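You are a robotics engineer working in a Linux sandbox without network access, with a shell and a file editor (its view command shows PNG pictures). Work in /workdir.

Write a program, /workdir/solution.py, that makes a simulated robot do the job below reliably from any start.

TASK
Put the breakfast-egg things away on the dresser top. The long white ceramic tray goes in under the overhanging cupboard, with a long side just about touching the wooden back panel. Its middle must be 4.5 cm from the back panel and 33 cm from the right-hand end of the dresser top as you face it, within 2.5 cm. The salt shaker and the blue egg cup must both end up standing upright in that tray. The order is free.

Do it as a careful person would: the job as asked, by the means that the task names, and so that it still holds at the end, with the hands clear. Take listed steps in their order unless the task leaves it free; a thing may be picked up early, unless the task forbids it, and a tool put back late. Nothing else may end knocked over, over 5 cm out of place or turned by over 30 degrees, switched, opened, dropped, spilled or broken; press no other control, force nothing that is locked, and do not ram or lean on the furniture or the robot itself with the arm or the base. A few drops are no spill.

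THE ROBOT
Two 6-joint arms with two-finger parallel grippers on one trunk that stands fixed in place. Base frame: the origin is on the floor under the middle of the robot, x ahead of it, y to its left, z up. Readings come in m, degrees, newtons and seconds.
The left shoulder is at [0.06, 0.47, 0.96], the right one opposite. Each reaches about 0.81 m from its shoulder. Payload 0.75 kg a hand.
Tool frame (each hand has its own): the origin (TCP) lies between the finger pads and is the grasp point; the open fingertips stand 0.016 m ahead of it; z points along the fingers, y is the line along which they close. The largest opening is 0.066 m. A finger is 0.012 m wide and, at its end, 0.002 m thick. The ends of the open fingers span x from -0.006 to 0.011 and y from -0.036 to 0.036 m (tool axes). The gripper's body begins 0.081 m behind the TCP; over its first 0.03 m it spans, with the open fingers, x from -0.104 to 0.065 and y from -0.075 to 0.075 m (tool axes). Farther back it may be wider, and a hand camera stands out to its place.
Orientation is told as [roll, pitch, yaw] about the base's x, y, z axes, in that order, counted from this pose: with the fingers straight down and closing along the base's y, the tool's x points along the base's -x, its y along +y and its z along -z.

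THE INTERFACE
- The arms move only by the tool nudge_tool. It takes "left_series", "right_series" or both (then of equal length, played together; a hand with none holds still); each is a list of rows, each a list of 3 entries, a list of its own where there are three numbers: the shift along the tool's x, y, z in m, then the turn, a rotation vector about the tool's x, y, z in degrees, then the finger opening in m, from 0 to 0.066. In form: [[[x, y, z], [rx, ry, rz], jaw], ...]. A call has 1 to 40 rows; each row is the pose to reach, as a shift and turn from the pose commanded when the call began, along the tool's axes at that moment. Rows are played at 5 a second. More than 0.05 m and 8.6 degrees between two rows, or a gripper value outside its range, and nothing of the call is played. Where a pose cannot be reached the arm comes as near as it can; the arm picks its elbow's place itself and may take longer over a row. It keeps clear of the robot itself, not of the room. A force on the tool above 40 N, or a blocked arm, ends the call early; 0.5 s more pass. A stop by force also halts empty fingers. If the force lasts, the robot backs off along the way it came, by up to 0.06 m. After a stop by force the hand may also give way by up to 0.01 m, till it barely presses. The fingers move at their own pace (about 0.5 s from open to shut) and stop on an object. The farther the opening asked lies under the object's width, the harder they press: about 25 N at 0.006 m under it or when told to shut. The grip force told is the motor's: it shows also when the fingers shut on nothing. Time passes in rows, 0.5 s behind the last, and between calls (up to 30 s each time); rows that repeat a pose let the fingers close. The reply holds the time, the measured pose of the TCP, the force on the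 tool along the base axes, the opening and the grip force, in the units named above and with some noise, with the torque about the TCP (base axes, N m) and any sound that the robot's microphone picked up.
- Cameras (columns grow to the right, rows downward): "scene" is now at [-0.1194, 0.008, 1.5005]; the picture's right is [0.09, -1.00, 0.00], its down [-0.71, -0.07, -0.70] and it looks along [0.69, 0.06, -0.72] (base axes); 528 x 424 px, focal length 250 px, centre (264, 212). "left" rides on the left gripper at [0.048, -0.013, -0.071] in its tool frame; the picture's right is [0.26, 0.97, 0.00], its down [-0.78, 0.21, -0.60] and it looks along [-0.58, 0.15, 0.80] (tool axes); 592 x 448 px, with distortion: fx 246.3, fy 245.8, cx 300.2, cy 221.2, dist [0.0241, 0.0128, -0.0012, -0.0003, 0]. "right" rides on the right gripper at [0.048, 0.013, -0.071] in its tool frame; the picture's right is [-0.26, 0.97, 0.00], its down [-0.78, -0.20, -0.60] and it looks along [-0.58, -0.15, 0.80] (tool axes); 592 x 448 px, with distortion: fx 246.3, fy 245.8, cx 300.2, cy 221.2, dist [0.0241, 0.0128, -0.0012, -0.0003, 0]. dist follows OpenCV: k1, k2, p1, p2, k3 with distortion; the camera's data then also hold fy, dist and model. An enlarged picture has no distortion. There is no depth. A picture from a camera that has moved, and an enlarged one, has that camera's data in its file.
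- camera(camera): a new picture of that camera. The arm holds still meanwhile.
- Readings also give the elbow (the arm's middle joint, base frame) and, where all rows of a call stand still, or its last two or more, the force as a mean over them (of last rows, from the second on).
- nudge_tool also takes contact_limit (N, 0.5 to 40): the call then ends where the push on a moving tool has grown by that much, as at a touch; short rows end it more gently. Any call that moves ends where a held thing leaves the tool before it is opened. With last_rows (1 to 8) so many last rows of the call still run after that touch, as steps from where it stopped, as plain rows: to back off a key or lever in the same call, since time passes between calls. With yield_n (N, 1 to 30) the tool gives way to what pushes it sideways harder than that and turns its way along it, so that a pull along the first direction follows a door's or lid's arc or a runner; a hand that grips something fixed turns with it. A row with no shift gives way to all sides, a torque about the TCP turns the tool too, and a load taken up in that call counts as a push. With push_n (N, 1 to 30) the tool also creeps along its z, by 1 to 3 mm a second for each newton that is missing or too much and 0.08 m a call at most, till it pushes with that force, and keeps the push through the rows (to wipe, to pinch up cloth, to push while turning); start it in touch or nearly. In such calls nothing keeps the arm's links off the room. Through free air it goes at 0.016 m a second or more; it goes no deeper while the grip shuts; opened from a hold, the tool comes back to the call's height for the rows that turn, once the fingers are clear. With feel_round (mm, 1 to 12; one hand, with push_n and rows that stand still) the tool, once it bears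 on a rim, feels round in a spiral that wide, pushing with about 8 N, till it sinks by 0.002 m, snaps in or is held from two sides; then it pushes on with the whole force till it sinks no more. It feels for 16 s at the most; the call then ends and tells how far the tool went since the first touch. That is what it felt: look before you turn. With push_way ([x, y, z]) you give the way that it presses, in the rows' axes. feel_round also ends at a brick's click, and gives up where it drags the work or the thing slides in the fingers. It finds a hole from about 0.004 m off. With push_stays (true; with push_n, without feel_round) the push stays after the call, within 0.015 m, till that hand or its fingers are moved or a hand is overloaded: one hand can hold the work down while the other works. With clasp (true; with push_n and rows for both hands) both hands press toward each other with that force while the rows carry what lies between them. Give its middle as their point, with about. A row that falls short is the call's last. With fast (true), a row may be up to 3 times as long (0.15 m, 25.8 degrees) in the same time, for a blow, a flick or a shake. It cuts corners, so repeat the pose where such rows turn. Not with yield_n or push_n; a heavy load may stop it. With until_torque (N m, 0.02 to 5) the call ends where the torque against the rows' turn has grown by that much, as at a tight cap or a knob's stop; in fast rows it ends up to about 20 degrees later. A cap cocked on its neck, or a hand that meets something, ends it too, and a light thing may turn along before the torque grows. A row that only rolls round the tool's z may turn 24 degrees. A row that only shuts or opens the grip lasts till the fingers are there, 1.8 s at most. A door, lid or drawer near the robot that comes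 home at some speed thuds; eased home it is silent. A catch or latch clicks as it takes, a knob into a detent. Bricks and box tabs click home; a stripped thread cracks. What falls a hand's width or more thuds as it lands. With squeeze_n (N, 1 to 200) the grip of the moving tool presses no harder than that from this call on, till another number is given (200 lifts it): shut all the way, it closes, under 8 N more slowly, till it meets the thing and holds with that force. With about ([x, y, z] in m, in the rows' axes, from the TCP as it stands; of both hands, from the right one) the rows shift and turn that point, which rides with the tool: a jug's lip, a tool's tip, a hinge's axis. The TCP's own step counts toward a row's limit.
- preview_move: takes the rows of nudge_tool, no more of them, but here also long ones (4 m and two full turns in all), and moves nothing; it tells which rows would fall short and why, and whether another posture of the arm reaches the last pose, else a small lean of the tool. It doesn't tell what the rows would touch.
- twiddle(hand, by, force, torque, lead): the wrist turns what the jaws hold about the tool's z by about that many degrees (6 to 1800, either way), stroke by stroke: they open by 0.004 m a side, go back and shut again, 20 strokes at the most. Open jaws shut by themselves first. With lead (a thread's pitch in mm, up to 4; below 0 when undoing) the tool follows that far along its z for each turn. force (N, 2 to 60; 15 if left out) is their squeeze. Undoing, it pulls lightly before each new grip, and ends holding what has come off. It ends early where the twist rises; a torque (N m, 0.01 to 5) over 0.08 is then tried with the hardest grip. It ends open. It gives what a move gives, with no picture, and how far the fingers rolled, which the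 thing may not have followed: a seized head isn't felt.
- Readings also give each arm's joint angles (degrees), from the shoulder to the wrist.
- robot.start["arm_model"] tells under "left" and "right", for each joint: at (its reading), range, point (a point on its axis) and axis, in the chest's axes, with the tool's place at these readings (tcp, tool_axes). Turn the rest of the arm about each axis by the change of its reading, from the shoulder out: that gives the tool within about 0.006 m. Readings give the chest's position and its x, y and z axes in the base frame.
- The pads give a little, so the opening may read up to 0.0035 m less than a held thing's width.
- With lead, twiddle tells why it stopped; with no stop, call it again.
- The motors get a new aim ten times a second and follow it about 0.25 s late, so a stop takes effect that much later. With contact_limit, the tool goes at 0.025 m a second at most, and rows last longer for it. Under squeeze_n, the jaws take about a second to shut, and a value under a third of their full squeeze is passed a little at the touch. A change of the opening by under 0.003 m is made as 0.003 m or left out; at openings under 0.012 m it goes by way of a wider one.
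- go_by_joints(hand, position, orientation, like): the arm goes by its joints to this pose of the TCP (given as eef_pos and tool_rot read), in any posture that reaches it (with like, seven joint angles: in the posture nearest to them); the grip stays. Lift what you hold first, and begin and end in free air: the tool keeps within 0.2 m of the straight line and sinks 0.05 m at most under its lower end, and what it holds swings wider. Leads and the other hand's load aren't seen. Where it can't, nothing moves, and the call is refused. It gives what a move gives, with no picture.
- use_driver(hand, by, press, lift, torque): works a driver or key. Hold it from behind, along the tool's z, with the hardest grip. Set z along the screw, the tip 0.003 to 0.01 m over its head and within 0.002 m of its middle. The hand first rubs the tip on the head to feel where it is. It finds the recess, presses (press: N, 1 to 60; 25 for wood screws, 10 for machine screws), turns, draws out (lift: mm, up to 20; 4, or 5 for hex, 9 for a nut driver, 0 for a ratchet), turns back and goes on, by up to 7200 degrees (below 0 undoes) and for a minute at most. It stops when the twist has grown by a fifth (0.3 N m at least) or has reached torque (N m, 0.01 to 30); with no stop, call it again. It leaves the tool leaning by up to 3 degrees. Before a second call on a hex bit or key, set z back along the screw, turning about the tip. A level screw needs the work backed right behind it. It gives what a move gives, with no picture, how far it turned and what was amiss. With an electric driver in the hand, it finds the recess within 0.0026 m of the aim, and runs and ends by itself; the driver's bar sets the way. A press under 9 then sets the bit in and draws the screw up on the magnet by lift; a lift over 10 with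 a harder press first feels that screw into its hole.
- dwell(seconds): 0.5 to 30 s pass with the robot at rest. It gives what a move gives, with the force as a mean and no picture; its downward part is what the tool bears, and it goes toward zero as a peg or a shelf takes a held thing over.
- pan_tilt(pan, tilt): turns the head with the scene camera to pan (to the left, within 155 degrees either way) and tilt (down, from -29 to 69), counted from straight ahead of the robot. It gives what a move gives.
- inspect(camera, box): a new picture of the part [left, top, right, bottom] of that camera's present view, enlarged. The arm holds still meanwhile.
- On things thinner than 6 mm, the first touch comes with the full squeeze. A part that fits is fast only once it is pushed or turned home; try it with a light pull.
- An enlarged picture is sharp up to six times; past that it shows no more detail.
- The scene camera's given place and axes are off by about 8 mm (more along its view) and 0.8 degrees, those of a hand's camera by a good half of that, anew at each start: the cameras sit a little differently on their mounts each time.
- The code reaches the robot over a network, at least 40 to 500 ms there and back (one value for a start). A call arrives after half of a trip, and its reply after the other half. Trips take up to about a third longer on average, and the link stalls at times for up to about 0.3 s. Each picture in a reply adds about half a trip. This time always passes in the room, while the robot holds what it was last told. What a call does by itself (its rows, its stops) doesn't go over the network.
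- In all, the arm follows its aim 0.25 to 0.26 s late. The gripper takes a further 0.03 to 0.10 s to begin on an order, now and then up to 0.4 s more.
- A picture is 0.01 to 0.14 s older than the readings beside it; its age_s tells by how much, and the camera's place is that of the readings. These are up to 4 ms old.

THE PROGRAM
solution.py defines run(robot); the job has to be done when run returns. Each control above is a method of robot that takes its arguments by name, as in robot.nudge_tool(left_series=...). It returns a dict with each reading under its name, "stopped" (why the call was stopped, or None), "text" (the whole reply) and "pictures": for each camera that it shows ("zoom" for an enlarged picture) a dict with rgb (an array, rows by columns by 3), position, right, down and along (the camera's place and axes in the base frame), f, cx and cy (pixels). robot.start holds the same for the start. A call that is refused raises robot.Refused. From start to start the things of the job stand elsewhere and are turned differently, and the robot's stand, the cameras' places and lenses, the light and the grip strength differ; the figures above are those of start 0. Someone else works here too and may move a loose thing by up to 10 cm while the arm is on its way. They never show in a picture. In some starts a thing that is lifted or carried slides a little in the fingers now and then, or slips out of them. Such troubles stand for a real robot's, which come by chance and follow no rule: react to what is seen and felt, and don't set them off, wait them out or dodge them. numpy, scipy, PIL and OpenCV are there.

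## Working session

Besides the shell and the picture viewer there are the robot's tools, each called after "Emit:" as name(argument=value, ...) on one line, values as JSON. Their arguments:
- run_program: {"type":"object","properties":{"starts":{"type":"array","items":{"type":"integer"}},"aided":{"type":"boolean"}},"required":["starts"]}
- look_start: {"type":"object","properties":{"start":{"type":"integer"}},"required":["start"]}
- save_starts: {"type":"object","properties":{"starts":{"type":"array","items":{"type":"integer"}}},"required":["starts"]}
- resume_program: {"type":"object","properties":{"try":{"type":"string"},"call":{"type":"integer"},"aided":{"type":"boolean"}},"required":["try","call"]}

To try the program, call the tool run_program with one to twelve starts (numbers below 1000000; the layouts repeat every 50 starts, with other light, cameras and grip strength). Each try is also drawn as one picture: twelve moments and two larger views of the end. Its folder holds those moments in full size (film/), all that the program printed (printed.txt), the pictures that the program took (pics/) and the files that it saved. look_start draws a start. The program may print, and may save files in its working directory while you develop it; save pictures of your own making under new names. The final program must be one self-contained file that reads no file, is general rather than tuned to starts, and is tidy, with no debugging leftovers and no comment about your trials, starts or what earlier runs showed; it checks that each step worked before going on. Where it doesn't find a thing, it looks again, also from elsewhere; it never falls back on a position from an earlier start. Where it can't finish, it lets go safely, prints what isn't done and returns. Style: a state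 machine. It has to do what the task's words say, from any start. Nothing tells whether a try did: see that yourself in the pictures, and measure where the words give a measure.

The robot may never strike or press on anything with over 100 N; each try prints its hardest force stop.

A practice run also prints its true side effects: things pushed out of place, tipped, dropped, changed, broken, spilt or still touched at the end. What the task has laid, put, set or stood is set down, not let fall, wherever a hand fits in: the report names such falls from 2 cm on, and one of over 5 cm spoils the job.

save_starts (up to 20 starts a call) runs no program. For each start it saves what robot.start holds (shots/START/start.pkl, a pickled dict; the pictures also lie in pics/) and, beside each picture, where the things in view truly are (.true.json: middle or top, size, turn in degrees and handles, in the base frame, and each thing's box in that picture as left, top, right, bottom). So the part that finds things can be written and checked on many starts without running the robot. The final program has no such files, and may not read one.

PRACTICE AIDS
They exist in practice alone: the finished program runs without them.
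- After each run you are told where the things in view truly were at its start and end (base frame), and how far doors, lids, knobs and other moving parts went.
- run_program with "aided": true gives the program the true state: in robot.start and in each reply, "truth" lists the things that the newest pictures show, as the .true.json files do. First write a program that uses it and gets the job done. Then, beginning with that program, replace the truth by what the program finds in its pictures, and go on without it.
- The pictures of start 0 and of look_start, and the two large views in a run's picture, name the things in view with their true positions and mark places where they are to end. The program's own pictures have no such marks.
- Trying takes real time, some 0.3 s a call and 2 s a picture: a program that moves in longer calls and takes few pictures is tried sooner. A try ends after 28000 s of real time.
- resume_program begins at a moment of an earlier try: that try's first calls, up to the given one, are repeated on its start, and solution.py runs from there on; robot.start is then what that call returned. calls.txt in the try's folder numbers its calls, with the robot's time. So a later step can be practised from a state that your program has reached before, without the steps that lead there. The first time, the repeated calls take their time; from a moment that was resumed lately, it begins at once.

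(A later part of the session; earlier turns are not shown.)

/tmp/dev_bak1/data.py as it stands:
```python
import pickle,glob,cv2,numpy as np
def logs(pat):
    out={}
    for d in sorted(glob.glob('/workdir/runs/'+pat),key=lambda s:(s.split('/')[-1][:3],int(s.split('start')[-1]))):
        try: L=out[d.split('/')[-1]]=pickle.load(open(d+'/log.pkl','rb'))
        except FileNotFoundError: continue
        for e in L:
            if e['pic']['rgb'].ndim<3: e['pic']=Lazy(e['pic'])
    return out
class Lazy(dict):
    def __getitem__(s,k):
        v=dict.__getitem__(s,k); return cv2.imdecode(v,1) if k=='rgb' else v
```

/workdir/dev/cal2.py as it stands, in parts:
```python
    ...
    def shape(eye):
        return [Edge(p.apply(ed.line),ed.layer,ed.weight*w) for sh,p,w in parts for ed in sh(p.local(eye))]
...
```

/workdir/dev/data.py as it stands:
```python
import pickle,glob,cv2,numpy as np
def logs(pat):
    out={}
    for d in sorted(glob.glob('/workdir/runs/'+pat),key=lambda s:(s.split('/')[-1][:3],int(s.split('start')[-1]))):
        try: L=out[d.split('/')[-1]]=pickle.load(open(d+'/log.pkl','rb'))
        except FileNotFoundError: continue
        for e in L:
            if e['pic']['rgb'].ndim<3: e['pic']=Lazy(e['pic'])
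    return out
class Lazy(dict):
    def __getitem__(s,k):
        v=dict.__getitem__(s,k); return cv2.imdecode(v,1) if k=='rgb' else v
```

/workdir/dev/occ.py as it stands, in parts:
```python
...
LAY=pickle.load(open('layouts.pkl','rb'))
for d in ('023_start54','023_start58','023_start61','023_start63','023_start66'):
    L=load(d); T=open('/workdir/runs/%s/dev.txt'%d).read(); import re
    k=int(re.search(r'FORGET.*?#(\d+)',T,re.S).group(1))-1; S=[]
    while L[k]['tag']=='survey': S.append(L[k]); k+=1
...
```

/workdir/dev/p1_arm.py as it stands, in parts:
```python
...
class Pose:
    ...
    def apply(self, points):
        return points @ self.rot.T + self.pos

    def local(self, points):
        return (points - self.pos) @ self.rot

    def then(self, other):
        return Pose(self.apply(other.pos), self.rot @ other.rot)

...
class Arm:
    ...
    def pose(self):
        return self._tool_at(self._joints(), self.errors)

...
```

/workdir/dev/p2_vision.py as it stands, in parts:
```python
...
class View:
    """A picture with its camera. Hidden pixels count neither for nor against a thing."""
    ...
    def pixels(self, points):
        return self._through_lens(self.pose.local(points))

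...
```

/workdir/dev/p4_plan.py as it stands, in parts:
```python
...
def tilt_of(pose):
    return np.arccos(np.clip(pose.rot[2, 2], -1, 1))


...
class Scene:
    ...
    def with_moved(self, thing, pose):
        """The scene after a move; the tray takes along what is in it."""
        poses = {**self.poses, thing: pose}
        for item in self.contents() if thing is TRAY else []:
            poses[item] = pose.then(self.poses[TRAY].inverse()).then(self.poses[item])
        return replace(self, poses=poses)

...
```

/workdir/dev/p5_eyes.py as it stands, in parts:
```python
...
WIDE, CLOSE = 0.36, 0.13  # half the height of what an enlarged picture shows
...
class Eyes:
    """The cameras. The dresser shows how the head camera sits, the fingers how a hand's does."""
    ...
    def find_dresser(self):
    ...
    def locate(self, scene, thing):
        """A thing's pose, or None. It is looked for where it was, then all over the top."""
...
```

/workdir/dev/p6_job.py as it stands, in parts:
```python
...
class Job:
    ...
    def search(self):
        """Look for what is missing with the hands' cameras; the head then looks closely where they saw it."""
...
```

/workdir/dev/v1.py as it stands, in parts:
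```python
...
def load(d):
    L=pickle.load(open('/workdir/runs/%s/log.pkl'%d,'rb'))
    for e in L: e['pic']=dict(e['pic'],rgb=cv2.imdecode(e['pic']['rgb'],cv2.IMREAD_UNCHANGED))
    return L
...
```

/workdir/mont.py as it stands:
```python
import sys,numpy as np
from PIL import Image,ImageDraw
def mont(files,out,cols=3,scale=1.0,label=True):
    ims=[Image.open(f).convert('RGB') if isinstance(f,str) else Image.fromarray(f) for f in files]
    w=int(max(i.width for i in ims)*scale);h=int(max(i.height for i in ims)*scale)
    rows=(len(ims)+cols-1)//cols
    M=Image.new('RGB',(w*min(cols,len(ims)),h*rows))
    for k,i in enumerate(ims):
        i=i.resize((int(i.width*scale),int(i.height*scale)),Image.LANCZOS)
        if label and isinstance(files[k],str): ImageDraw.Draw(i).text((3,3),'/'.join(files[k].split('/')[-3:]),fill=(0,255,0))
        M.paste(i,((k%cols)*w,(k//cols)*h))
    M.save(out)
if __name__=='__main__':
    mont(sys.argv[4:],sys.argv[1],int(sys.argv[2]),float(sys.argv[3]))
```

```bash
cd /workdir/dev; cat p1_arm.py; cat tail.py
```

```text
# ---------------------------------------------------------------------------------------------
# Arms
# ---------------------------------------------------------------------------------------------

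SHOULDER = {"left": np.array([0.06, 0.47, 0.96]), "right": np.array([0.06, -0.47, 0.96])}
UPPER_ARM, FOREARM, HAND_LENGTH = 0.3059, 0.3, 0.1997
FINGERS_DOWN = np.diag([-1.0, 1.0, -1.0])
OPEN = 0.066
ROW_TIME = 0.2
# How far off the six joints' zeros, the shoulder's place and the fingers' place in the hand may be
ARM_ERRORS = np.r_[np.radians([1.7, 0.5, 0.5, 3.0, 2.0, 2.5]), 0.01, 0.01, 0.003, 0.003, 0.003, 0.003]


@dataclass
class Pose:
    """A place and its axes (the columns of rot)."""

    pos: np.ndarray
    rot: np.ndarray

    def apply(self, points):
        return points @ self.rot.T + self.pos

    def local(self, points):
        return (points - self.pos) @ self.rot

    def then(self, other):
        return Pose(self.apply(other.pos), self.rot @ other.rot)

    def inverse(self):
        return Pose(-self.rot.T @ self.pos, self.rot.T)

    def shifted(self, shift):
        return Pose(self.pos + shift, self.rot)

    def toward(self, other, share):
        """The pose that share of the way to another; for several shares, a stack of poses."""
        shift, turn = other.pos - self.pos, vector_of(self.rot.T @ other.rot)
        return Pose(self.pos + np.multiply.outer(share, shift), self.rot @ rot_of(np.multiply.outer(share, turn)))

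    def step_to(self, other):
        """The shift and the rotation vector that lead to another pose, as six numbers."""
        return np.concatenate([other.pos - self.pos, vector_of(other.rot @ self.rot.T)])

    def distance(self, other):
        """The length and the angle of the way to another pose."""
        return np.linalg.norm(self.step_to(other).reshape(2, 3), axis=1)


ORIGIN = Pose(np.zeros(3), np.eye(3))


def tool_axes(azimuth, pitch):
    """Fingers pointing along azimuth, pitch below the level, closing along a level line."""
    return rot_z(azimuth) @ rot_y(pitch + np.pi / 2)


def joints_of(side, pose):
    """Waist, upper arm's lean, elbow's bend, forearm roll, wrist pitch and wrist roll.

    The pose may hold a stack of places and axes.
    """
    x, y, z = (pose.pos - HAND_LENGTH * pose.rot[..., 2] - SHOULDER[side]).T
    cosine = (x**2 + y**2 + z**2 - UPPER_ARM**2 - FOREARM**2) / (2 * UPPER_ARM * FOREARM)
    waist, bend = np.arctan2(y, x), np.arccos(np.clip(cosine, -1, 1))
    lean = np.arctan2(np.hypot(x, y), z) - np.arctan2(FOREARM * np.sin(bend), UPPER_ARM + FOREARM * np.cos(bend))
    rest = (rot_y(-lean - bend) @ rot_z(-waist) @ pose.rot).T
    return np.array([waist, lean, bend, np.arctan2(rest[2, 1], rest[2, 0]),
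                     np.arccos(np.clip(rest[2, 2], -1, 1)), np.arctan2(rest[1, 2], -rest[0, 2])])


def tool_of(side, joints):
    waist, lean, bend, roll, pitch, twist = joints
    upper, fore = rot_z(waist) @ rot_y(lean), rot_z(waist) @ rot_y(lean + bend)
    rot = fore @ rot_z(roll) @ rot_y(pitch) @ rot_z(twist)
    return Pose(SHOULDER[side] + UPPER_ARM * upper[:, 2] + FOREARM * fore[:, 2] + HAND_LENGTH * rot[:, 2], rot)


def friction_lag(joints):
    """Reading less command of each joint while it rises (first row) and falls (second row)."""
    shoulder = 1.7 + 1.6 * np.sin(joints[1])
    return np.radians([[-0.2, 0.05, -0.12, -0.28, -0.37, -0.28], [0.2, shoulder, 1.2, 0.28, 0.45, 0.28]])


class Link:
    """Calls the robot and keeps its newest readings."""

    def __init__(self, robot):
        self.robot = robot
        self.readings = dict(robot.start)

    def call(self, control, **arguments):
        try:
            reply = getattr(self.robot, control)(**arguments)
        except self.robot.Refused as refusal:
            raise Setback(f"{control} was refused: {refusal}") from refusal
        self.readings.update(reply)
        return reply


class Arm:
    """One arm. Its commands lead each joint by its friction lag, so the tool keeps to the path.

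    Poses are given as the head camera sees the scene. The arm's own readings differ from that by
    its errors (see ARM_ERRORS), which a Kalman filter learns from what the hand's camera sees.
    """

    def __init__(self, link, side):
        self.link, self.side = link, side
        self.rest = Pose(np.array([0.26, SHOULDER[side][1] + 0.05, 1.08]), tool_axes(0.0, np.radians(80)))
        self.jaw = OPEN
        self.aim = self.errors = self.doubt = None
        self.lag_bias = np.zeros((2, 6))
        self.failed_poses = []  # where taking a thing did not work
        self.forget_errors()

    def reading(self, name):
        return self.link.readings[f"{self.side}_{name}"]

    def gap(self):
        return self.reading("finger_gap")

    def pose(self):
        return self._tool_at(self._joints(), self.errors)

    def joints_for(self, tool):
        """What the joints read with the tool at a pose, or at each of a stack."""
        bare = tool.shifted(-self.errors[6:9] - tool.rot @ self.errors[9:])
        return (joints_of(self.side, bare).T - self.errors[:6]).T

    def forget_errors(self):
        self.errors, self.doubt = np.zeros(12), np.diag(ARM_ERRORS**2)

    def doubt_at(self, tool):
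        """The covariance of the step from a pose of the tool to where it would truly be."""
        effects = self._effects(tool)
        return effects @ self.doubt @ effects.T

    def learn(self, step, information):
        """Take in that the tool seems to be this step away from where it was thought to be."""
        effects = self._effects(self.pose())
        self.doubt = np.linalg.inv(np.linalg.inv(self.doubt) + effects.T @ information @ effects)
        self.errors = self.errors + self.doubt @ effects.T @ information @ step
        self.doubt[6:9, 6:9] += 0.001**2 * np.eye(3)  # the head places each thing a little differently

    def take_over(self):
        """Command the present pose, so that the commanded pose is known from here on."""
        self.aim = tool_of(self.side, self._joints())
        self.link.call("go_by_joints", hand=self.side, position=list(self.reading("eef_pos")),
                       orientation=list(self.reading("tool_rot")), like=list(self.reading("joint angles")))

    def grip(self, jaw):
        self.jaw = jaw
        self._play([self.aim] * 3)

    def move(self, *waypoints, speed, within=None, touching=False):
        """Go through the poses in straight lines and, if asked, trim the last one to a distance."""
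        self._follow(waypoints, speed, touching)
        for _ in range(2 if within else 0):
            if self.pose().distance(waypoints[-1])[0] > within:
                self._follow(waypoints[-1:], 0.03, touching)

    def _joints(self):
        turn = Rotation.from_euler("xyz", self.reading("tool_rot"), degrees=True).as_matrix()
        return joints_of(self.side, Pose(np.array(self.reading("eef_pos"), float), turn @ FINGERS_DOWN))

    def _tool_at(self, joints, errors):
        tool = tool_of(self.side, joints + errors[:6])
        return tool.shifted(errors[6:9] + tool.rot @ errors[9:])

    def _effects(self, tool):
        """The tool's step for a unit of each error."""
        joints, small = self.joints_for(tool), 1e-5
        tools = [self._tool_at(joints, self.errors + change) for change in small * np.eye(13, 12, -1)]
        return np.transpose([tools[0].step_to(changed) for changed in tools[1:]]) / small

    def _follow(self, waypoints, speed, touching):
        path = [self.pose()]
        for goal in waypoints:
            begin = path[-1]
            length, angle = begin.distance(goal)
            seconds = 1.4 * max(length / speed, angle / (4.0 * speed))
            count = int(np.ceil(seconds / ROW_TIME)) + 1
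            shares = (1 - np.cos(np.pi * np.arange(1, count + 1) / count)) / 2
            path += [begin.toward(goal, share) for share in shares]
        wanted = np.unwrap([self.joints_for(pose) for pose in path], axis=0)
        reached, command = wanted[0].copy(), joints_of(self.side, self.aim)
        way, run, aims = np.zeros(6, int), np.zeros(6), []
        for joints in wanted[1:]:
            step = joints - reached
            moves = np.abs(step) > np.radians(0.04)
            new_way = np.where(moves, step < 0, way).astype(int)
            run = np.where(new_way == way, run, 0) + np.abs(step) * moves
            way = new_way
            lag = (friction_lag(joints) + self.lag_bias)[way, np.arange(6)]
            command = np.where(moves, joints - lag, command)
            reached = np.where(moves, joints, reached)
            aims.append(tool_of(self.side, command))
        self._play(aims + aims[-1:])
        miss = (self._joints() - wanted[-1] + np.pi) % (2 * np.pi) - np.pi
        if not touching and np.abs(miss).max() < np.radians(1.5):
            learnt = self.lag_bias[way, np.arange(6)] + 0.6 * miss * (run > 0)
            self.lag_bias[way, np.arange(6)] = np.clip(learnt, -np.radians(0.7), np.radians(0.7))

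    def _play(self, aims):
        steps, last = [], self.aim
        for aim in aims:
            length, angle = last.distance(aim)
            parts = int(max(length / 0.045, angle / np.radians(8))) + 1
            steps += [last.toward(aim, (k + 1) / parts) for k in range(parts)]
            last = aim
        for first in range(0, len(steps), 40):
            batch = steps[first:first + 40]
            rows = [[self.aim.local(aim.pos).tolist(),
                     np.degrees(vector_of(self.aim.rot.T @ aim.rot)).tolist(), self.jaw] for aim in batch]
            reply = self.link.call("nudge_tool", **{f"{self.side}_series": rows})
            if reply["stopped"]:
                self.take_over()
                raise Setback(f"the {self.side} arm was {reply['stopped']}")
            self.aim = batch[-1]




# ---- development logging ----
import pickle as _pk, time as _time, traceback as _tb
_LOG, _TRUTH, _OUT = [], {}, []
_NM = {'tray': 'boiled potato dish', 'salt shaker': 'salt shaker', 'egg cup': 'egg cup'}
_J = [None]
def _say(*a):
    _OUT.append('%6.1f ' % _J[0].link.readings.get('time_s', 0) + ' '.join(str(x) for x in a))
def _mm(v): return '[' + ' '.join('%.1f' % x for x in 1000 * np.asarray(v)) + ']'
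_call = Link.call
def _lcall(self, control, **a):
    r = _call(self, control, **a)
    for t in r.get('truth', []) or []: _TRUTH[t['name']] = t
    if control in ('camera', 'inspect'):
        j = _J[0]; pic = r['pictures'][a['camera'] if control == 'camera' else 'zoom']
        _LOG.append(dict(cam=a['camera'], tag=j._state, pic=pic, box=a.get('box'), truth=dict(_TRUTH), fits=[],
                         r={k: v for k, v in self.readings.items() if k not in ('pictures', 'arm_model', 'truth')}))
    elif r.get('stopped') or 'heard' in r['text'] or 'sound' in r['text'].lower():
        _say('REPLY', control, r.get('stopped'), [l for l in r['text'].split('\n') if 'sound' in l.lower() or 'heard' in l])
    return r
Link.call = _lcall
_vinit = View.__init__
def _vi(self, picture):
    _vinit(self, picture); self._n = len(_LOG) - 1
View.__init__ = _vi
_fit = fit
def fit(view, shape, guess, *a, **k):
    s = _fit(view, shape, guess, *a, **k)
    by = [f.name for f in _tb.extract_stack(limit=6)][:-1]
    _LOG[view._n]['fits'].append(dict(shape=shape.__name__, by=by, cam=(view.pose.pos, view.pose.rot), guess=(guess.pos, guess.rot), pose=(s.pose.pos, s.pose.rot), q=s.quality, shown=s.shown))
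    _LOG[view._n]['hidden'] = np.packbits(view.hidden)
    if 'scan_top' not in by and 'fitted' not in by and 'align' not in by and shape.__name__ != 'dresser_shape':
        who = [b for b in by if b in ('align', 'moved_things', 'locate', 'slide_to', 'calibrate', 'search_by_hand')]
        _say('  #%d' % view._n, who[-1] if who else by[-1], shape.__name__[:-6], 'q%.2f s%.2f' % (s.quality, s.shown), 'at', _mm(s.pose.pos), 'd', _mm(s.pose.pos - guess.pos), 'tilt%.0f yaw%.1f' % (np.degrees(tilt_of(s.pose)), np.degrees(yaw_of(s.pose))))
    return s
_inh = Eyes.in_hand
def _in_hand(arm, view, item, last, play):
    h = _inh(arm, view, item, last, play)
    q = max(f['q'] for f in _LOG[view._n]['fits'])
    _say('  #%d' % view._n, 'in_hand q%.2f' % q, 'gap%.1f' % (1000 * arm.gap()), 'same' if h is last else ('tcp in item ' + _mm(h.inverse().pos) + ' swing %.1f' % np.degrees(vector_of(h.rot @ last.rot.T))[1]))
    return h
Eyes.in_hand = staticmethod(_in_hand)
_al = Eyes.align
def _align(self, arm, view, thing, pose):
    k0 = len(_LOG[view._n]['fits']); T = arm.pose(); ok = _al(self, arm, view, thing, pose); f = max(_LOG[view._n]['fits'][k0:], key=lambda f: f['q']); d = T.step_to(arm.pose())
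    _say('  #%d' % view._n, 'align', thing.shape.__name__[:-6], 'q%.2f s%.2f chi%.1f' % (f['q'], f['shown'], self.surprise), _mm(d[:3]) + ' rot%.1f' % np.degrees(np.linalg.norm(d[3:])) if ok else 'REJECTED')
    return ok
Eyes.align = _align
_amove = Arm.move
def _move(self, *w, **k):
    try: _amove(self, *w, **k)
    finally:
        p = self.pose()
        _say('  move', self.side[0], _mm(w[-1].pos), 'err', _mm(p.pos - w[-1].pos), 'rot%.1f' % np.degrees(p.distance(w[-1])[1]), 'bend%.0f' % np.degrees(self._joints()[2]), 'F', self.reading('force'))
Arm.move = _move
def _wrap(name):
    f = getattr(Job, name)
    def g(self):
        self._state = name; t0 = _time.process_time(); _say(name.upper())
        try: r = f(self)
        except Setback as e:
            _say('SETBACK', e); raise
        if name == 'start': _say('  dresser', _mm(self.scene.dresser.pos), '%.2f' % np.degrees(yaw_of(self.scene.dresser)), 'q%.2f' % max(f['q'] for f in _LOG[-1]['fits']), 'caddies', _mm(self.scene.caddies))
        if name in ('survey', 'release', 'search'):
            o = np.array([0.765, _TRUTH['dresser top']['top'][1] - 0.6225, 0.89]) if 'dresser top' in _TRUTH else None
            for t, p in self.scene.poses.items() if name != 'release' else []:
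                tr = _TRUTH.get(_NM[t.name]); c = self.scene.dresser.local(p.apply(t.height / 2 * UP))
                _say('  =', t.name, _mm(c), 'tilt%.0f yaw%.1f' % (np.degrees(tilt_of(p)), np.degrees(yaw_of(p) - yaw_of(self.scene.dresser))), *(['err', _mm(c - (np.array(tr['centre']) - o)), 'trueyaw', tr['yaw']] if tr and o is not None else []))
        if name in ('choose', 'reroute') and self.move:
            m = self.move; t = m.tools(); z = t[0].rot[:, 2]; z2 = t[-1].rot[:, 2]
            _say('  PLAN %s/%s p%.0f az%.0f>%.0f n%d' % (m.thing.name, m.arm.side[0], np.degrees(np.arcsin(-z[2])), np.degrees(np.arctan2(z[1], z[0])), np.degrees(np.arctan2(z2[1], z2[0])), len(t)), _mm(m.route[-1].pos), 'c%.1f cpu%.0f' % (m.cost, _time.process_time() - t0))
        return r
    setattr(Job, name, g)
for _s in State:
    if _s is not State.END: _wrap(_s.name.lower())
def run(robot):
    _J[0] = j = Job(robot)
    for t in robot.start.get('truth', []) or []: _TRUTH[t['name']] = t
    try: j.run()
    finally:
        open('dev.txt', 'w').write('\n'.join(_OUT) + '\n')
        for e in _LOG: e['pic'] = dict(e['pic'], rgb=cv2.imencode('.png', np.ascontiguousarray(e['pic']['rgb']))[1])
        _pk.dump(_LOG, open('log.pkl', 'wb'))
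```

```bash
cd /workdir/dev; cat p4_plan.py
```

```text
# ---------------------------------------------------------------------------------------------
# The scene, and the planning of moves in it
# ---------------------------------------------------------------------------------------------

GOAL = np.array([-0.045, 0.33, 0.0])  # the tray's middle in the dresser's frame
SLOTS = (0.026, -0.056)  # where along the tray an item is stood
TOP_DEPTH = 0.435
CARRY_HEIGHT = TRAY_HEIGHT + 0.011
SAFE_HEIGHT = TOP + 0.125  # fingers up here pass over everything that is to be put away
HOPELESS = 20.0  # the cost put on a move for which no way is found
FAR = 2.0
FURNITURE = {"back panel": ([0, 0, 0], [FAR, FAR, FAR]),
             "side panel": ([-0.178, 0.024, 0], [0, 0.042, FAR]),
             "cupboard": ([-0.24, 0.015, 0.35], [0, FAR, FAR])}


@dataclass(frozen=True, eq=False)
class Thing:
    """Its frame has the origin under its middle and z up when it stands."""

    name: str
    shape: object
    likely: float  # qualities of a sighting that may be the thing, and that surely is
    sure: float
    radius: float
    height: float
    grip_height: float
    gaps: tuple  # the least and the most that the fingers read when they hold it
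    leave_opening: float

    @property
    def grip_point(self):
        return self.grip_height * UP


TRAY = Thing("tray", tray_shape, 0.45, 0.6, 0.109, TRAY_HEIGHT, 0.03, (0.002, 0.012), 0.02)
SHAKER = Thing("salt shaker", shaker_shape, 0.29, 0.42, 0.021, 0.088, 0.05, (0.029, 0.044), 0.06)
CUP = Thing("egg cup", cup_shape, 0.35, 0.47, 0.023, 0.052, 0.039, (0.032, 0.048), 0.06)
ITEMS = (SHAKER, CUP)


def tilt_of(pose):
    return np.arccos(np.clip(pose.rot[2, 2], -1, 1))


def is_upright(pose):
    return tilt_of(pose) < np.radians(12)


def yaw_of(pose):
    return np.arctan2(pose.rot[1, 0], pose.rot[0, 0])


def levelled(pose, height):
    return Pose(np.r_[pose.pos[:2], height], rot_z(yaw_of(pose)))


def outside(excess):
    """The distance from a body, given by how much a point exceeds it in each direction."""
    return np.linalg.norm(np.maximum(excess, 0), axis=-1) + np.minimum(excess.max(axis=-1), 0)


def distance_from(thing, points):
    """Of points in the thing's frame; of the tray only the walls count."""
    if thing is TRAY:
        sideways = np.abs(outside(np.abs(points[..., :2]) - TRAY_HALF + TRAY_WALL / 2)) - TRAY_WALL / 2
    else:
        sideways = np.linalg.norm(points[..., :2], axis=-1) - thing.radius
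    return outside(np.stack([sideways, np.abs(points[..., 2] - thing.height / 2) - thing.height / 2], -1))


def spheres_of(thing):
    """Centres and radii of spheres that fill out a thing."""
    if thing is TRAY:
        ring = tray_ring(0.004, TRAY_HEIGHT / 2)[0]
        centres = resampled(np.vstack([ring, ring[:1]]), 0.015)[0]
        return centres, np.full(len(centres), 0.004)
    heights = np.linspace(thing.radius - 0.005, thing.height - thing.radius + 0.005, 4)
    return np.outer(heights, UP), np.full(4, thing.radius)


def hand_spheres(gap):
    """Centres (tool frame) and radii of spheres that cover the gripper."""
    finger = np.array([[0.003 + across * (0.003 + 0.36 * back), 0.002 + outer * min(0.5 * back, 0.026), 0.014 - back]
                       for back in np.linspace(0, 0.07, 8) for across in (-1, 0, 1) for outer in (0, 1)])
    rail = [[x, y, -0.089, 0.015] for x in (-0.007, 0.018) for y in np.linspace(-0.062, 0.062, 6)]
    rest = [[0.051, -0.013, -0.081, 0.016], [0.051, 0.013, -0.081, 0.016], [-0.015, 0, -0.118, 0.03],
            [-0.06, 0, -0.12, 0.028], [-0.092, 0, -0.12, 0.03], [0, 0, -0.16, 0.038], [0, 0, -0.2, 0.038]]
    fingers, body = np.vstack(both_fingers(finger, gap)), np.array(rail + rest)
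    return np.vstack([fingers, body[:, :3]]), np.r_[np.full(len(fingers), 0.002), body[:, 3]]


def arm_spheres(arm, tools, gap):
    """The spheres of the hand and the forearm for a stack of tool poses, and the joint angles."""
    joints = arm.joints_for(tools)
    centres, radii = hand_spheres(gap)
    forearm = (rot_z(joints[0]) @ rot_y(joints[1] + joints[2]))[:, None, :, 2]
    wrist = (tools.pos - HAND_LENGTH * tools.rot[..., 2])[:, None]
    centres = [centres @ tools.rot.transpose(0, 2, 1) + tools.pos[:, None],
               wrist - forearm * np.linspace(0.03, FOREARM, 8)[:, None]]
    return np.hstack(centres), np.r_[radii, np.full(8, 0.036)], joints


def crowding(clearance, least, weight):
    """The cost of passing something so closely."""
    return np.inf if clearance < least else weight * max(0.0, 1 - clearance / 0.025) ** 2


@dataclass
class Scene:
    dresser: Pose
    caddies: np.ndarray  # the front right corner of their row, in the dresser's frame
    poses: dict

    def goal(self):
        return Pose(self.dresser.apply(GOAL), self.dresser.rot)

    def tray_miss(self):
        """How far an end of the tray is in front of its place, or half its shift to the side."""
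        ends = self.goal().local(self.poses[TRAY].apply(TRAY_HALF[1] * np.array([[0, 1, 0], [0, -1, 0]])))
        return max(-ends[:, 0].min(), abs(ends[:, 1].mean()) / 2)

    def over_tray(self, places):
        if TRAY not in self.poses:
            return np.zeros(places.shape[:-1], bool)
        return (np.abs(self.poses[TRAY].local(places)[..., :2]) < TRAY_HALF - 0.012).all(axis=-1)

    def contents(self):
        return [item for item in ITEMS if item in self.poses and self.poses[item].pos[2] < TOP + TRAY_HEIGHT + 0.005
                and self.over_tray(self.poses[item].apply(item.grip_point))]

    def support(self, places):
        """The height of what an item would rest on."""
        return TOP + TRAY_FLOOR * self.over_tray(places)

    def waiting(self):
        return [item for item in ITEMS if not (is_upright(self.poses[item]) and item in self.contents())]

    def with_moved(self, thing, pose):
        """The scene after a move; the tray takes along what is in it."""
        poses = {**self.poses, thing: pose}
        for item in self.contents() if thing is TRAY else []:
            poses[item] = pose.then(self.poses[TRAY].inverse()).then(self.poses[item])
        return replace(self, poses=poses)

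    def on_top(self, places, margin):
        x, y, _ = self.dresser.local(places).T
        return (x > margin - TOP_DEPTH) & (x < -0.02) & (y > margin)

    def crowding(self, centres, radii, ignored):
        cost = 0.0
        boxes = {**FURNITURE, "caddies": ([*self.caddies, 0], [0, FAR, 0.16])}
        local = self.dresser.local(centres)
        for name, (low, high) in boxes.items():
            if name not in ignored:
                cost += crowding((outside(np.maximum(low - local, local - high)) - radii).min(), 0.003, 3.5)
        for thing, pose in self.poses.items():
            if thing not in ignored:
                clearance = (distance_from(thing, pose.local(centres)) - radii).min()
                cost += crowding(clearance, 0.0, 0.7) if thing is TRAY else crowding(clearance, 0.004, 3)
        return cost


def sampled(waypoints):
    """A stack of poses along the straight lines between the waypoints."""
    legs = []
    for begin, end in zip(waypoints, waypoints[1:]):
        length, angle = begin.distance(end)
        legs.append(begin.toward(end, np.linspace(0, 1, 2 + int(max(min(length / 0.015, 14), angle / 0.15)))))
    return Pose(np.vstack([leg.pos for leg in legs]), np.vstack([leg.rot for leg in legs]))


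def posture_cost(joints):
    """Near full stretch the joints' friction reads as a force; a straight wrist swings round."""
    _, lean, bend, roll, pitch, twist = degrees = np.degrees(joints)
    if (bend.min() < 24 or bend.max() > 150 or lean.max() > 78 or not 8 < pitch.min() <= pitch.max() < 122
            or np.abs([roll, twist]).max() > 168 or np.abs(np.diff(degrees)).max() > 40):
        return np.inf
    return 2 * max(0.0, (48 - bend.min()) / 18) ** 2 + max(0.0, (24 - pitch.min()) / 12) ** 2


def way_cost(scene, arm, waypoints, gap, ignored):
    tools = sampled(waypoints)
    centres, radii, joints = arm_spheres(arm, tools, gap)
    cost = posture_cost(joints) + crowding((centres[..., 2] - radii).min() - TOP, 0.002, 0.3)
    return cost + scene.crowding(centres, radii, ignored) if np.isfinite(cost) else cost


def way_in(tool):
    """From in front of the cupboard to a place over the things, then along the fingers."""
    over = tool.shifted(tool.rot[:, 2] * max(SAFE_HEIGHT - tool.pos[2], 0.0) / min(tool.rot[2, 2], -0.4))
    gate = Pose(np.array([min(over.pos[0], 0.42), over.pos[1], SAFE_HEIGHT + 0.025]), tool.rot)
    return [gate, over, tool]


def access_cost(scene, arm, thing, tool, opening):
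    """The cost of coming to a thing with open fingers, or of leaving it."""
    if arm.joints_for(tool)[2] < np.radians(24):
        return np.inf
    failures = sum((tool.distance(failed) < [0.02, 0.17]).all() for failed in arm.failed_poses)
    return 3 * failures + way_cost(scene, arm, [arm.rest, *way_in(tool)], opening, [] if thing is TRAY else [thing])


@dataclass
class Move:
    thing: Thing
    arm: Arm
    grip: Pose  # the tool in the thing's frame
    opening: float  # of the fingers as they come to the thing
    route: list  # the thing's poses, from where it is taken to where it is left
    cost: float

    def tools(self):
        return [pose.then(self.grip) for pose in self.route]

    def route_cost(self, scene):
        tools = self.tools()
        ignored = [TRAY, *scene.contents(), "back panel"] if self.thing is TRAY else [self.thing]
        cost = way_cost(scene, self.arm, tools, self.thing.gaps[1], ignored)
        if not np.isfinite(cost):
            return cost
        centres, radii = spheres_of(self.thing)
        stack = sampled(tools)
        load = self.grip.local(centres) @ stack.rot.transpose(0, 2, 1) + stack.pos[:, None]
        if self.thing is TRAY and not scene.on_top(load.mean(axis=1), 0.02).all():
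            return np.inf
        gone = np.linalg.norm(stack.pos - stack.pos[0], axis=1, keepdims=True)
        radii = radii - np.maximum(0.008 - 0.4 * gone, 0)  # the thing may begin in touch with another
        lengths, angles = np.transpose([a.distance(b) for a, b in zip(tools, tools[1:])])
        return cost + scene.crowding(load, radii, ignored) + 2 * lengths.sum() + 0.2 * angles.sum()


def is_cramped(scene, item):
    centres, radii = spheres_of(item)
    return np.isinf(scene.crowding(scene.poses[item].apply(centres), radii + 0.06, [item, TRAY]))


def grips_for(scene, thing):
    """Tool poses in the thing's frame, each with the fingers' opening and a cost for being less handy."""
    if thing is TRAY:
        x, y = TRAY_HALF - TRAY_WALL / 2
        spots = [([0, side * y], 0.0) for side in (1, -1)]
        spots += [([side * x, along], np.pi / 2) for side in (1, -1) for along in (-0.06, 0, 0.06)]
        return [(Pose([*spot, thing.grip_height] - 0.008 * heading(way), tool_axes(way, np.radians(pitch))),
                 0.026, 0.3 * ((pitch - 45) / 20) ** 2)
                for spot, wall in spots for way in (wall, wall + np.pi) for pitch in (40, 45, 52, 65, 80)]
    if not is_upright(scene.poses[thing]):
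        return [(Pose(thing.grip_point - 0.004 * heading(roll), tool_axes(roll, np.radians(pitch)) @ rot_z(flip)),
                 0.056, 0.1 * flip + 2 * abs(roll))
                for pitch in (-50, -35, -20, 0, 25, 35, 45, 55) for flip in (0.0, np.pi) for roll in (0.0, -0.26, 0.26)]
    grips = [(Pose(thing.grip_point, tool_axes(0.0, np.radians(pitch))), OPEN, 0.3 * ((pitch - 52) / 20) ** 2)
             for pitch in (27, 34, 42, 50, 58, 70)]
    if is_cramped(scene, thing):  # it may have to be taken with the very tips of fingers that open less
        grips += [(Pose(thing.grip_point + [-0.007, 0, 0.005], tool_axes(0.0, np.radians(pitch))),
                   2 * thing.radius + 0.007, 2 + 0.3 * ((pitch - 40) / 20) ** 2) for pitch in (21, 27, 34, 45)]
    return grips


def stances(thing, arm, pose, step=15):
    """A standing item is round, so it can be faced from any side: its poses for this arm."""
    if thing is TRAY or not is_upright(pose):
        return [(pose, 0.0)]
    x, y, _ = pose.pos - SHOULDER[arm.side]
    turns = np.radians(range(-60, 61, step))
    return [(Pose(pose.pos, rot_z(np.arctan2(y, x) + turn)), 0.3 * turn**2) for turn in turns]


def lifted(item, pose):
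    """High enough to pass over the tray's wall and, if the item lies, to be turned up."""
    if tilt_of(pose) < np.radians(45):
        return levelled(pose, TOP + CARRY_HEIGHT)
    return pose.shifted(UP * max(0.0, TOP + 0.062 - pose.apply(item.grip_point)[2]))


def routes(scene, thing, start, end):
    """The straight route and some detours."""
    if thing is TRAY:
        at_panel = scene.dresser.local(end.pos)[0] > GOAL[0] - 0.01
        head, tail = [start], [end.shifted(-0.03 * scene.dresser.rot[:, 0]), end] if at_panel else [end]
    elif np.linalg.norm((end.pos - start.pos)[:2]) < 0.012 and start.distance(end)[1] < np.radians(45):
        return [[start, end.shifted(UP * max(start.pos[2] - end.pos[2], 0.006)), end]]
    else:
        lean = 0.01 * unit((end.pos - start.pos) * [1, 1, 0] + 1e-6)
        head, tail = [start, lifted(thing, start).shifted(lean)], [lifted(thing, end), end]
        if is_upright(end) and not is_upright(head[1]):
            head.append(Pose(np.r_[start.apply(thing.grip_point)[:2], TOP + CARRY_HEIGHT], end.rot))
    middle = head[-1].toward(tail[0], 0.5)
    half = middle.pos - head[-1].pos
    aside = np.cross(UP, half) / (np.linalg.norm(half) + 1e-6)
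    detours = [half * [1, -1, 0], half * [-1, 1, 0], *np.outer([-0.04, 0.04, -0.08, 0.08, -0.13, 0.13], aside)]
    return [head + tail] + [head + [middle.shifted(detour)] + tail for detour in detours]


def cheapest(scene, options):
    """Of moves that have only their first and last pose yet, the one that is cheapest with its route."""
    best = None
    for option in sorted(options, key=lambda option: option.cost)[:16]:
        if not np.isfinite(option.cost) or best and option.cost + 0.3 >= best.cost:
            break
        for route in routes(scene, option.thing, *option.route):
            move = replace(option, route=route)
            move.cost += move.route_cost(scene)
            if move.cost < (best.cost if best else np.inf):
                best = move
            if move.cost < option.cost + 1.2:
                break
    return best


def endings(scene, arm, thing, grip, places):
    """The poses in which a thing can be left at these places, each with its cost."""
    return [(cost + access_cost(scene.with_moved(thing, end), arm, thing, end.then(grip), thing.leave_opening), end)
            for place in places for end, cost in stances(thing, arm, place)]


def plan_move(scene, arms, thing, places):
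    """The best way to take a thing to one of these places, or None."""
    options, step = [], 5 if is_cramped(scene, thing) else 15
    for arm, (grip, opening, grip_cost) in itertools.product(arms, grips_for(scene, thing)):
        starts = [(cost + access_cost(scene, arm, thing, start.then(grip), opening), start)
                  for start, cost in stances(thing, arm, scene.poses[thing], step)]
        starts = sorted((pair for pair in starts if np.isfinite(pair[0])), key=lambda pair: pair[0])[:2]
        ends = sorted(endings(scene, arm, thing, grip, places), key=lambda pair: pair[0])[:3] if starts else []
        options += [Move(thing, arm, grip, opening, [start, end], grip_cost + first + last)
                    for first, start in starts for last, end in ends]
    return cheapest(scene, options)


def plan_rest_of_move(scene, move, places):
    """The best way on to one of these places for a thing that is already held, or None."""
    start = move.arm.pose().then(move.grip.inverse())
    return cheapest(scene, [replace(move, route=[start, end], cost=cost + 0.3 * start.distance(end)[1])
                            for cost, end in endings(scene, move.arm, move.thing, move.grip, places)])


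def free_slots(scene, item):
    tray = scene.poses[TRAY]
    slots = [Pose(tray.apply(np.array([0, along, TRAY_FLOOR])), tray.rot) for along in SLOTS]
    return [slot for slot in slots if all(other is item or np.linalg.norm(slot.pos - scene.poses[other].pos) > 0.06
                                          for other in scene.contents())]


def top_grid(scene, step):
    """Places all over the top, but for those under the caddies."""
    x, y = np.mgrid[0.01 - TOP_DEPTH:-0.015:step, 0.015:0.75:step].reshape(2, -1)
    return scene.dresser.apply(np.column_stack([x, y, 0 * x])[(x < scene.caddies[0]) | (y < scene.caddies[1])])


def is_free(scene, item, pose):
    centres, radii = spheres_of(item)
    centres = pose.apply(centres)
    return (scene.on_top(centres, 0.025).all() and not scene.over_tray(centres).any()
            and scene.crowding(centres, radii + 0.005, [item]) < 0.8)


def free_places(scene, item, near, count, step=0.03):
    """Bare places on the top for an item to stand on, nearest first."""
    places = np.vstack([np.r_[near[:2], TOP], top_grid(scene, step)])
    poses = (Pose(place, np.eye(3)) for place in places[np.argsort(np.linalg.norm(places - near, axis=1))])
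    return list(itertools.islice((pose for pose in poses if is_free(scene, item, pose)), count))


def handier_poses(scene, thing):
    """Where a thing could be put first, so that the job gets easier."""
    if thing is TRAY:
        places = top_grid(scene, 0.035)
        places = places[scene.on_top(places, 0.06) & (scene.dresser.local(places)[:, 1] > 0.12)]
        effort = np.linalg.norm(places - scene.poses[TRAY].pos, axis=1)
        for place in [scene.poses[item].pos for item in scene.waiting()]:
            shoulder = min(SHOULDER.values(), key=lambda shoulder: np.linalg.norm(shoulder - place))
            effort += 5 * np.maximum(np.linalg.norm(places - shoulder, axis=1) - 0.62, 0)
        centres, radii = spheres_of(TRAY)
        poses = (Pose(place, scene.dresser.rot) for place in places[np.argsort(effort)])
        free = (pose for pose in poses if scene.crowding(pose.apply(centres), radii, [TRAY, *scene.contents()]) < 0.05
                and len(replace(scene, poses={**scene.poses, TRAY: pose}).contents()) <= len(scene.contents()))
        return list(itertools.islice(free, 14))
    if thing not in scene.waiting():
        return free_slots(scene, thing)
    here = scene.poses[thing]
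    poses = free_places(scene, thing, np.array([min(here.pos[0], 0.42), here.pos[1], TOP]), 6, 0.06)
    if not is_upright(here):
        turns = [rot_z(azimuth) @ rot_y(np.pi / 2) for azimuth in np.radians([180, 135, 225, 90, 270, 45, -45])]
        lying = [Pose(pose.pos + thing.radius * UP - rot @ thing.grip_point, rot) for pose in poses for rot in turns]
        poses += [pose for pose in lying if is_free(scene, thing, pose)]
    return poses


def plan_directly(scene, arms):
    """The next move of the job itself, or None, and the cost of the loading or the last slide."""
    if not scene.waiting():
        move = plan_move(scene, arms, TRAY, [scene.goal()])
        return move, move.cost if move else HOPELESS
    best, best_cost = None, HOPELESS * len(scene.waiting())
    for item in scene.waiting():
        for slot in free_slots(scene, item):
            move = plan_move(scene, arms, item, [slot])
            if move and move.cost < best_cost:
                after = scene.with_moved(item, move.route[-1])
                cost = move.cost + (min(plan_directly(after, arms)[1], 8.0) if after.waiting() else 0.0)
                if cost < best_cost:
                    best, best_cost = move, cost
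    return best, best_cost


def plan_preparing(scene, arms, thing, cost_to_beat):
    """A move of this thing that makes the job easier, or None."""
    best = None
    for tried, pose in enumerate(handier_poses(scene, thing)):
        if best and tried >= 3:
            break
        move = plan_move(scene, arms, thing, [pose])
        cost = plan_directly(scene.with_moved(thing, pose), arms)[1] + 0.4 * move.cost + 0.5 if move else np.inf
        if cost < cost_to_beat:
            best, cost_to_beat = move, cost
    return best


def plan_next(scene, arms):
    """Load the tray where the arms reach well, then slide it to the back panel."""
    move, cost = plan_directly(scene, arms)
    if not move or scene.waiting() and cost > 2.6 * len(scene.waiting()):
        move = plan_preparing(scene, arms, TRAY, cost) or move
    for item in sorted(ITEMS, key=scene.contents().__contains__):
        move = move or plan_preparing(scene, arms, item, cost)
    return move
```

```bash
cd /workdir/dev; export OMP_NUM_THREADS=1; cat v1.py | head -30; time python occ.py
```

```text
from lib import *
import pickle
def load(d):
    L=pickle.load(open('/workdir/runs/%s/log.pkl'%d,'rb'))
    for e in L: e['pic']=dict(e['pic'],rgb=cv2.imdecode(e['pic']['rgb'],cv2.IMREAD_UNCHANGED))
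    return L
if __name__=='__main__':
    ims=[]
    for d,n in (('013_start19',33),('013_start19',32),('013_start15',42)):
        e=load(d)[n]; ims.append(shot(e,half=0.05,size=400)); print([ (round(f['q'],2),round(f['shown'],2)) for f in e['fits']])
    cv2.imwrite('/workdir/m.png',np.hstack(ims)[...,::-1])
54 tra [-0.  1.] 0.85/1.00 | sal [-2.  1.] 0.51/1.00 | egg [-1.  1.] 0.73/0.39 0.18/0.89 0.24/0.29 0.71/0.34 0.35/0.93 0.71/0.30 | sal [-2.  1.] 0.53/0.76 | tra [-0.  1.] 0.85/1.00 []
58 tra [-2. -1.] 0.84/1.00 | sal [-1. -0.] 0.48/1.00 | egg [-0.  1.] 0.71/0.59 | sal [-1. -0.] 0.48/0.97 | tra [-2. -1.] 0.84/1.00 []
61 tra [-1. -0.] 0.85/1.00 | sal [-2.  0.] 0.49/1.00 | egg [ 0. -0.] 0.75/0.38 0.26/0.90 0.14/1.00 0.33/0.75 0.30/0.70 0.20/1.00 | sal [-2.  0.] 0.49/0.79 | tra [-1. -0.] 0.85/1.00 []
63 tra [-0. -0.] 0.85/1.00 | sal [-2.  0.] 0.52/1.00 | egg [ 0. -0.] 0.74/0.31 0.18/1.00 0.23/0.92 0.27/0.90 0.11/1.00 0.21/0.81 | sal [-2.  0.] 0.53/0.75 | tra [-0. -0.] 0.85/1.00 []
66 tra [-2. -0.] 0.85/1.00 | sal [-1. -0.] 0.36/1.00 0.27/1.00 0.25/1.00 0.23/1.00 0.30/1.00 0.21/1.00 | egg [-2. -0.] 0.68/0.89 | sal [24. -2.] 0.39/0.91 0.39/0.91 0.20/1.00 0.41/0.20 0.23/1.00 0.24/0.90 0.12/1.00 0.39/0.91 0.29/0.71 0.39/0.91 0.46/1.00 0.63/0.54 0.30/1.00 | tra [-1. -0.] 0.85/1.00 []
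real	0m46.268s
user	0m45.773s
sys	0m1.059s
```

```bash
cd /workdir/dev; export OMP_NUM_THREADS=1; cat lib.py; cat > occ2.py <<'E'
from v1 import *
import re
d='023_start66'
L=load(d); T=open('/workdir/runs/%s/dev.txt'%d).read()
k=int(re.search(r'FORGET.*?#(\d+)',T,re.S).group(1))-1; S=[]
while L[k]['tag']=='survey': S.append(L[k]); k+=1
w=[e for e in L if e['fits'] and e['fits'][0]['shape']=='dresser_shape'][0]; c0=[e for e in L if e['tag']=='survey' and e['box'][3]-e['box'][1]<120][0]
ey=Eyes(None,[])
def hv(self,place,half):
    es=[e for e in cur if (e['box'][3]-e['box'][1]>150)==(half==WIDE)]; vs=[View(e['pic']) for e in es]
    for v,e in zip(vs,es): v.pose=v.pose.then(self.head_fix); v.rgb=e['pic']['rgb']
    global last
    last=min(vs,key=lambda v:np.linalg.norm(v.pixels(place)-[264,212])); return last
Eyes.head_view=hv; cur=[w,c0]; sc=ey.find_dresser(); cur=S
cl=Eyes.close_look; ims=[]
def c2(self,scene,thing,*a):
    s=cl(self,scene,thing,*a)
    if rec and s.quality>0.33:
        im=last.rgb.copy(); im[last.hidden>0]//=2; im=cv2.resize(im,None,fx=3,fy=3,interpolation=cv2.INTER_CUBIC)
        for e in thing.shape(s.pose.local(last.pose.pos)):
            cv2.polylines(im,[((last.pixels(s.pose.apply(e.line))+.5)*3).astype(np.int32)],False,(255,0,0),1)
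        c=(last.pixels(s.pose.apply(thing.grip_point))*3).astype(int); im=cv2.getRectSubPix(im,(400,400),(float(c[0]),float(c[1])))
        cv2.putText(im,'%.2f/%.2f t%.0f'%(s.quality,s.shown,np.degrees(tilt_of(s.pose))),(5,20),0,0.7,(0,255,0),2); ims.append(im)
    return s
Eyes.close_look=c2
for i,t in enumerate((TRAY,SHAKER,CUP,SHAKER)):
    rec=i==3; p=ey.locate(sc,t); sc=sc.with_moved(t,p)
cv2.imwrite('/workdir/m.png',np.hstack(ims[-4:])[...,::-1])
E
python occ2.py
```

```text
import os
for _f in ('p0_head','p1_arm','p2_vision','p3_shapes','p4_plan','p5_eyes','p6_job'):
    exec(compile(open('/workdir/dev/%s.py'%_f).read(),_f,'exec'))
import sys; sys.path[:0]=['/workdir/dev','/workdir']
from data import logs
from mont import mont
NAMES={'salt':'salt shaker','cup':'egg cup','tray':'boiled potato dish'}
def true_pose(e,n):
    t=e['truth'][NAMES[n]]; c=np.array(t['centre']); return Pose(c-UP*t['size'][2]/2, rot_z(np.radians(t['yaw'])) if n=='tray' else np.eye(3))
def tool_pose(e,side=None):
    side=side or e['cam']; r=e['r']
    return Pose(np.array(r[side+'_eef_pos'],float),Rotation.from_euler('xyz',r[side+'_tool_rot'],degrees=True).as_matrix()@FINGERS_DOWN)
def undist(pic):
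    rgb=np.ascontiguousarray(pic['rgb'])
    if pic.get('dist') is None: return rgb.copy()
    K=np.array([[pic['f'],0,pic['cx']-.5],[0,pic['fy'],pic['cy']-.5],[0,0,1]]); return cv2.undistort(rgb,K,np.array(pic['dist'],float))
def draw(im,view,shape,pose,col=(0,255,0),s=1):
    for ed in shape(pose.local(view.pose.pos)):
        p,_=resampled(ed.line,0.002); 
        for u,v in view.pixels(pose.apply(p)):
            if abs(u)<5000 and abs(v)<5000: cv2.circle(im,(int(round((u+.5)*s-.5)),int(round((v+.5)*s-.5))),0 if s==1 else 1,col,-1)
    return im
def crop(pic,view,shape,pose,half,size=300,mid=None):
    im=undist(pic); c=view.pixels(pose.apply(np.array(mid if mid is not None else [0,0,0.03])))
    w=half/view.pixel_size(pose.pos); s=size/2/w
    M=np.array([[s,0,size/2-s*c[0]],[0,s,size/2-s*c[1]]]); out=cv2.warpAffine(im,M,(size,size),flags=cv2.INTER_CUBIC)
    out=(255*(out/255.)**0.75).astype(np.uint8)
    for ed in shape(pose.local(view.pose.pos)):
        p,_=resampled(ed.line,half/18)
        for u,v in view.pixels(pose.apply(p))*s+M[:,2]:
            if abs(u)<5000 and abs(v)<5000: cv2.circle(out,(int(round(u)),int(round(v))),1,(0,255,0),-1)
    return out

I3=Pose(np.zeros(3),np.eye(3))
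def mounts(L):
    M={}
    for h in('left','right'):
        es=[e for e in L if e['tag']=='finger' and e['cam']==h]
        if not es: continue
        e=es[0]; v=View(e['pic']); v.pose=tool_pose(e).inverse().then(v.pose)
        s=fit(v,fingers_shape(e['r'][h+'_finger_gap']),I3,0.007,0.05); M[h]=s.pose.inverse().then(v.pose); M[h+'s']=s
    return M
def hand_view(e,M,margin=4):
    v=View(e['pic'])
    if e['cam']!='scene':
        T=tool_pose(e); v.pose=T.then(M[e['cam']])
        for f in both_fingers(FINGER_CORNERS,e['r'][e['cam']+'_finger_gap']): v.hide(T.apply(f),margin)
    return v

SHAPES={'salt':shaker_shape,'cup':cup_shape,'tray':tray_shape}
def true_camera(L):
    from scipy.optimize import least_squares
    obs=[]
    for t in SHAPES:
        e=[e for e in L if e['tag']=='z'+t][0]; v=View(e['pic']); p=true_pose(e,t)
        s=fit(v,SHAPES[t],p,[0.012,0.012,0.003 if t=='tray' else 0.0002],[0.3,0.3,1])
        for q in ([[a*.0425,b*.1,.012] for a in(-1,1) for b in(-1,1)] if t=='tray' else [[0,0,.026]]*2):
            obs.append((p.apply(np.array(q)),unit(v.pose.local(s.pose.apply(np.array(q))))))
    P,R=map(np.array,zip(*obs)); c0=v.pose
    cam=lambda d:Pose(c0.pos+d[:3]*0.008,rot_of(d[3:]*0.012)@c0.rot)
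    r=least_squares(lambda d:np.r_[((unit(cam(d).local(P))-R)/0.0007).ravel(),d],np.zeros(6))
    return cam(r.x),r

def grid(xs,ys,step,z):
    g=np.mgrid[xs[0]:xs[1]:step,ys[0]:ys[1]:step].reshape(2,-1).T; return np.column_stack([g,np.full(len(g),z)])

SH={'cup_shape':cup_shape,'shaker_shape':shaker_shape,'tray_shape':tray_shape}
def view_of(e,hide=False):
    v=View(e['pic'])
    if e['fits']: v.pose=Pose(*e['fits'][0]['cam'])
    if hide and 'hidden' in e: v.hidden=np.unpackbits(e['hidden'])[:v.hidden.size].reshape(v.hidden.shape)
    return v
def shot(e,k=None,half=0.06,size=320):
    f=e['fits'][k] if k is not None else max(e['fits'],key=lambda f:f['q']); v=view_of(e)
    return crop(e['pic'],v,globals()[f['shape']],Pose(*f['pose']),half,size)
```

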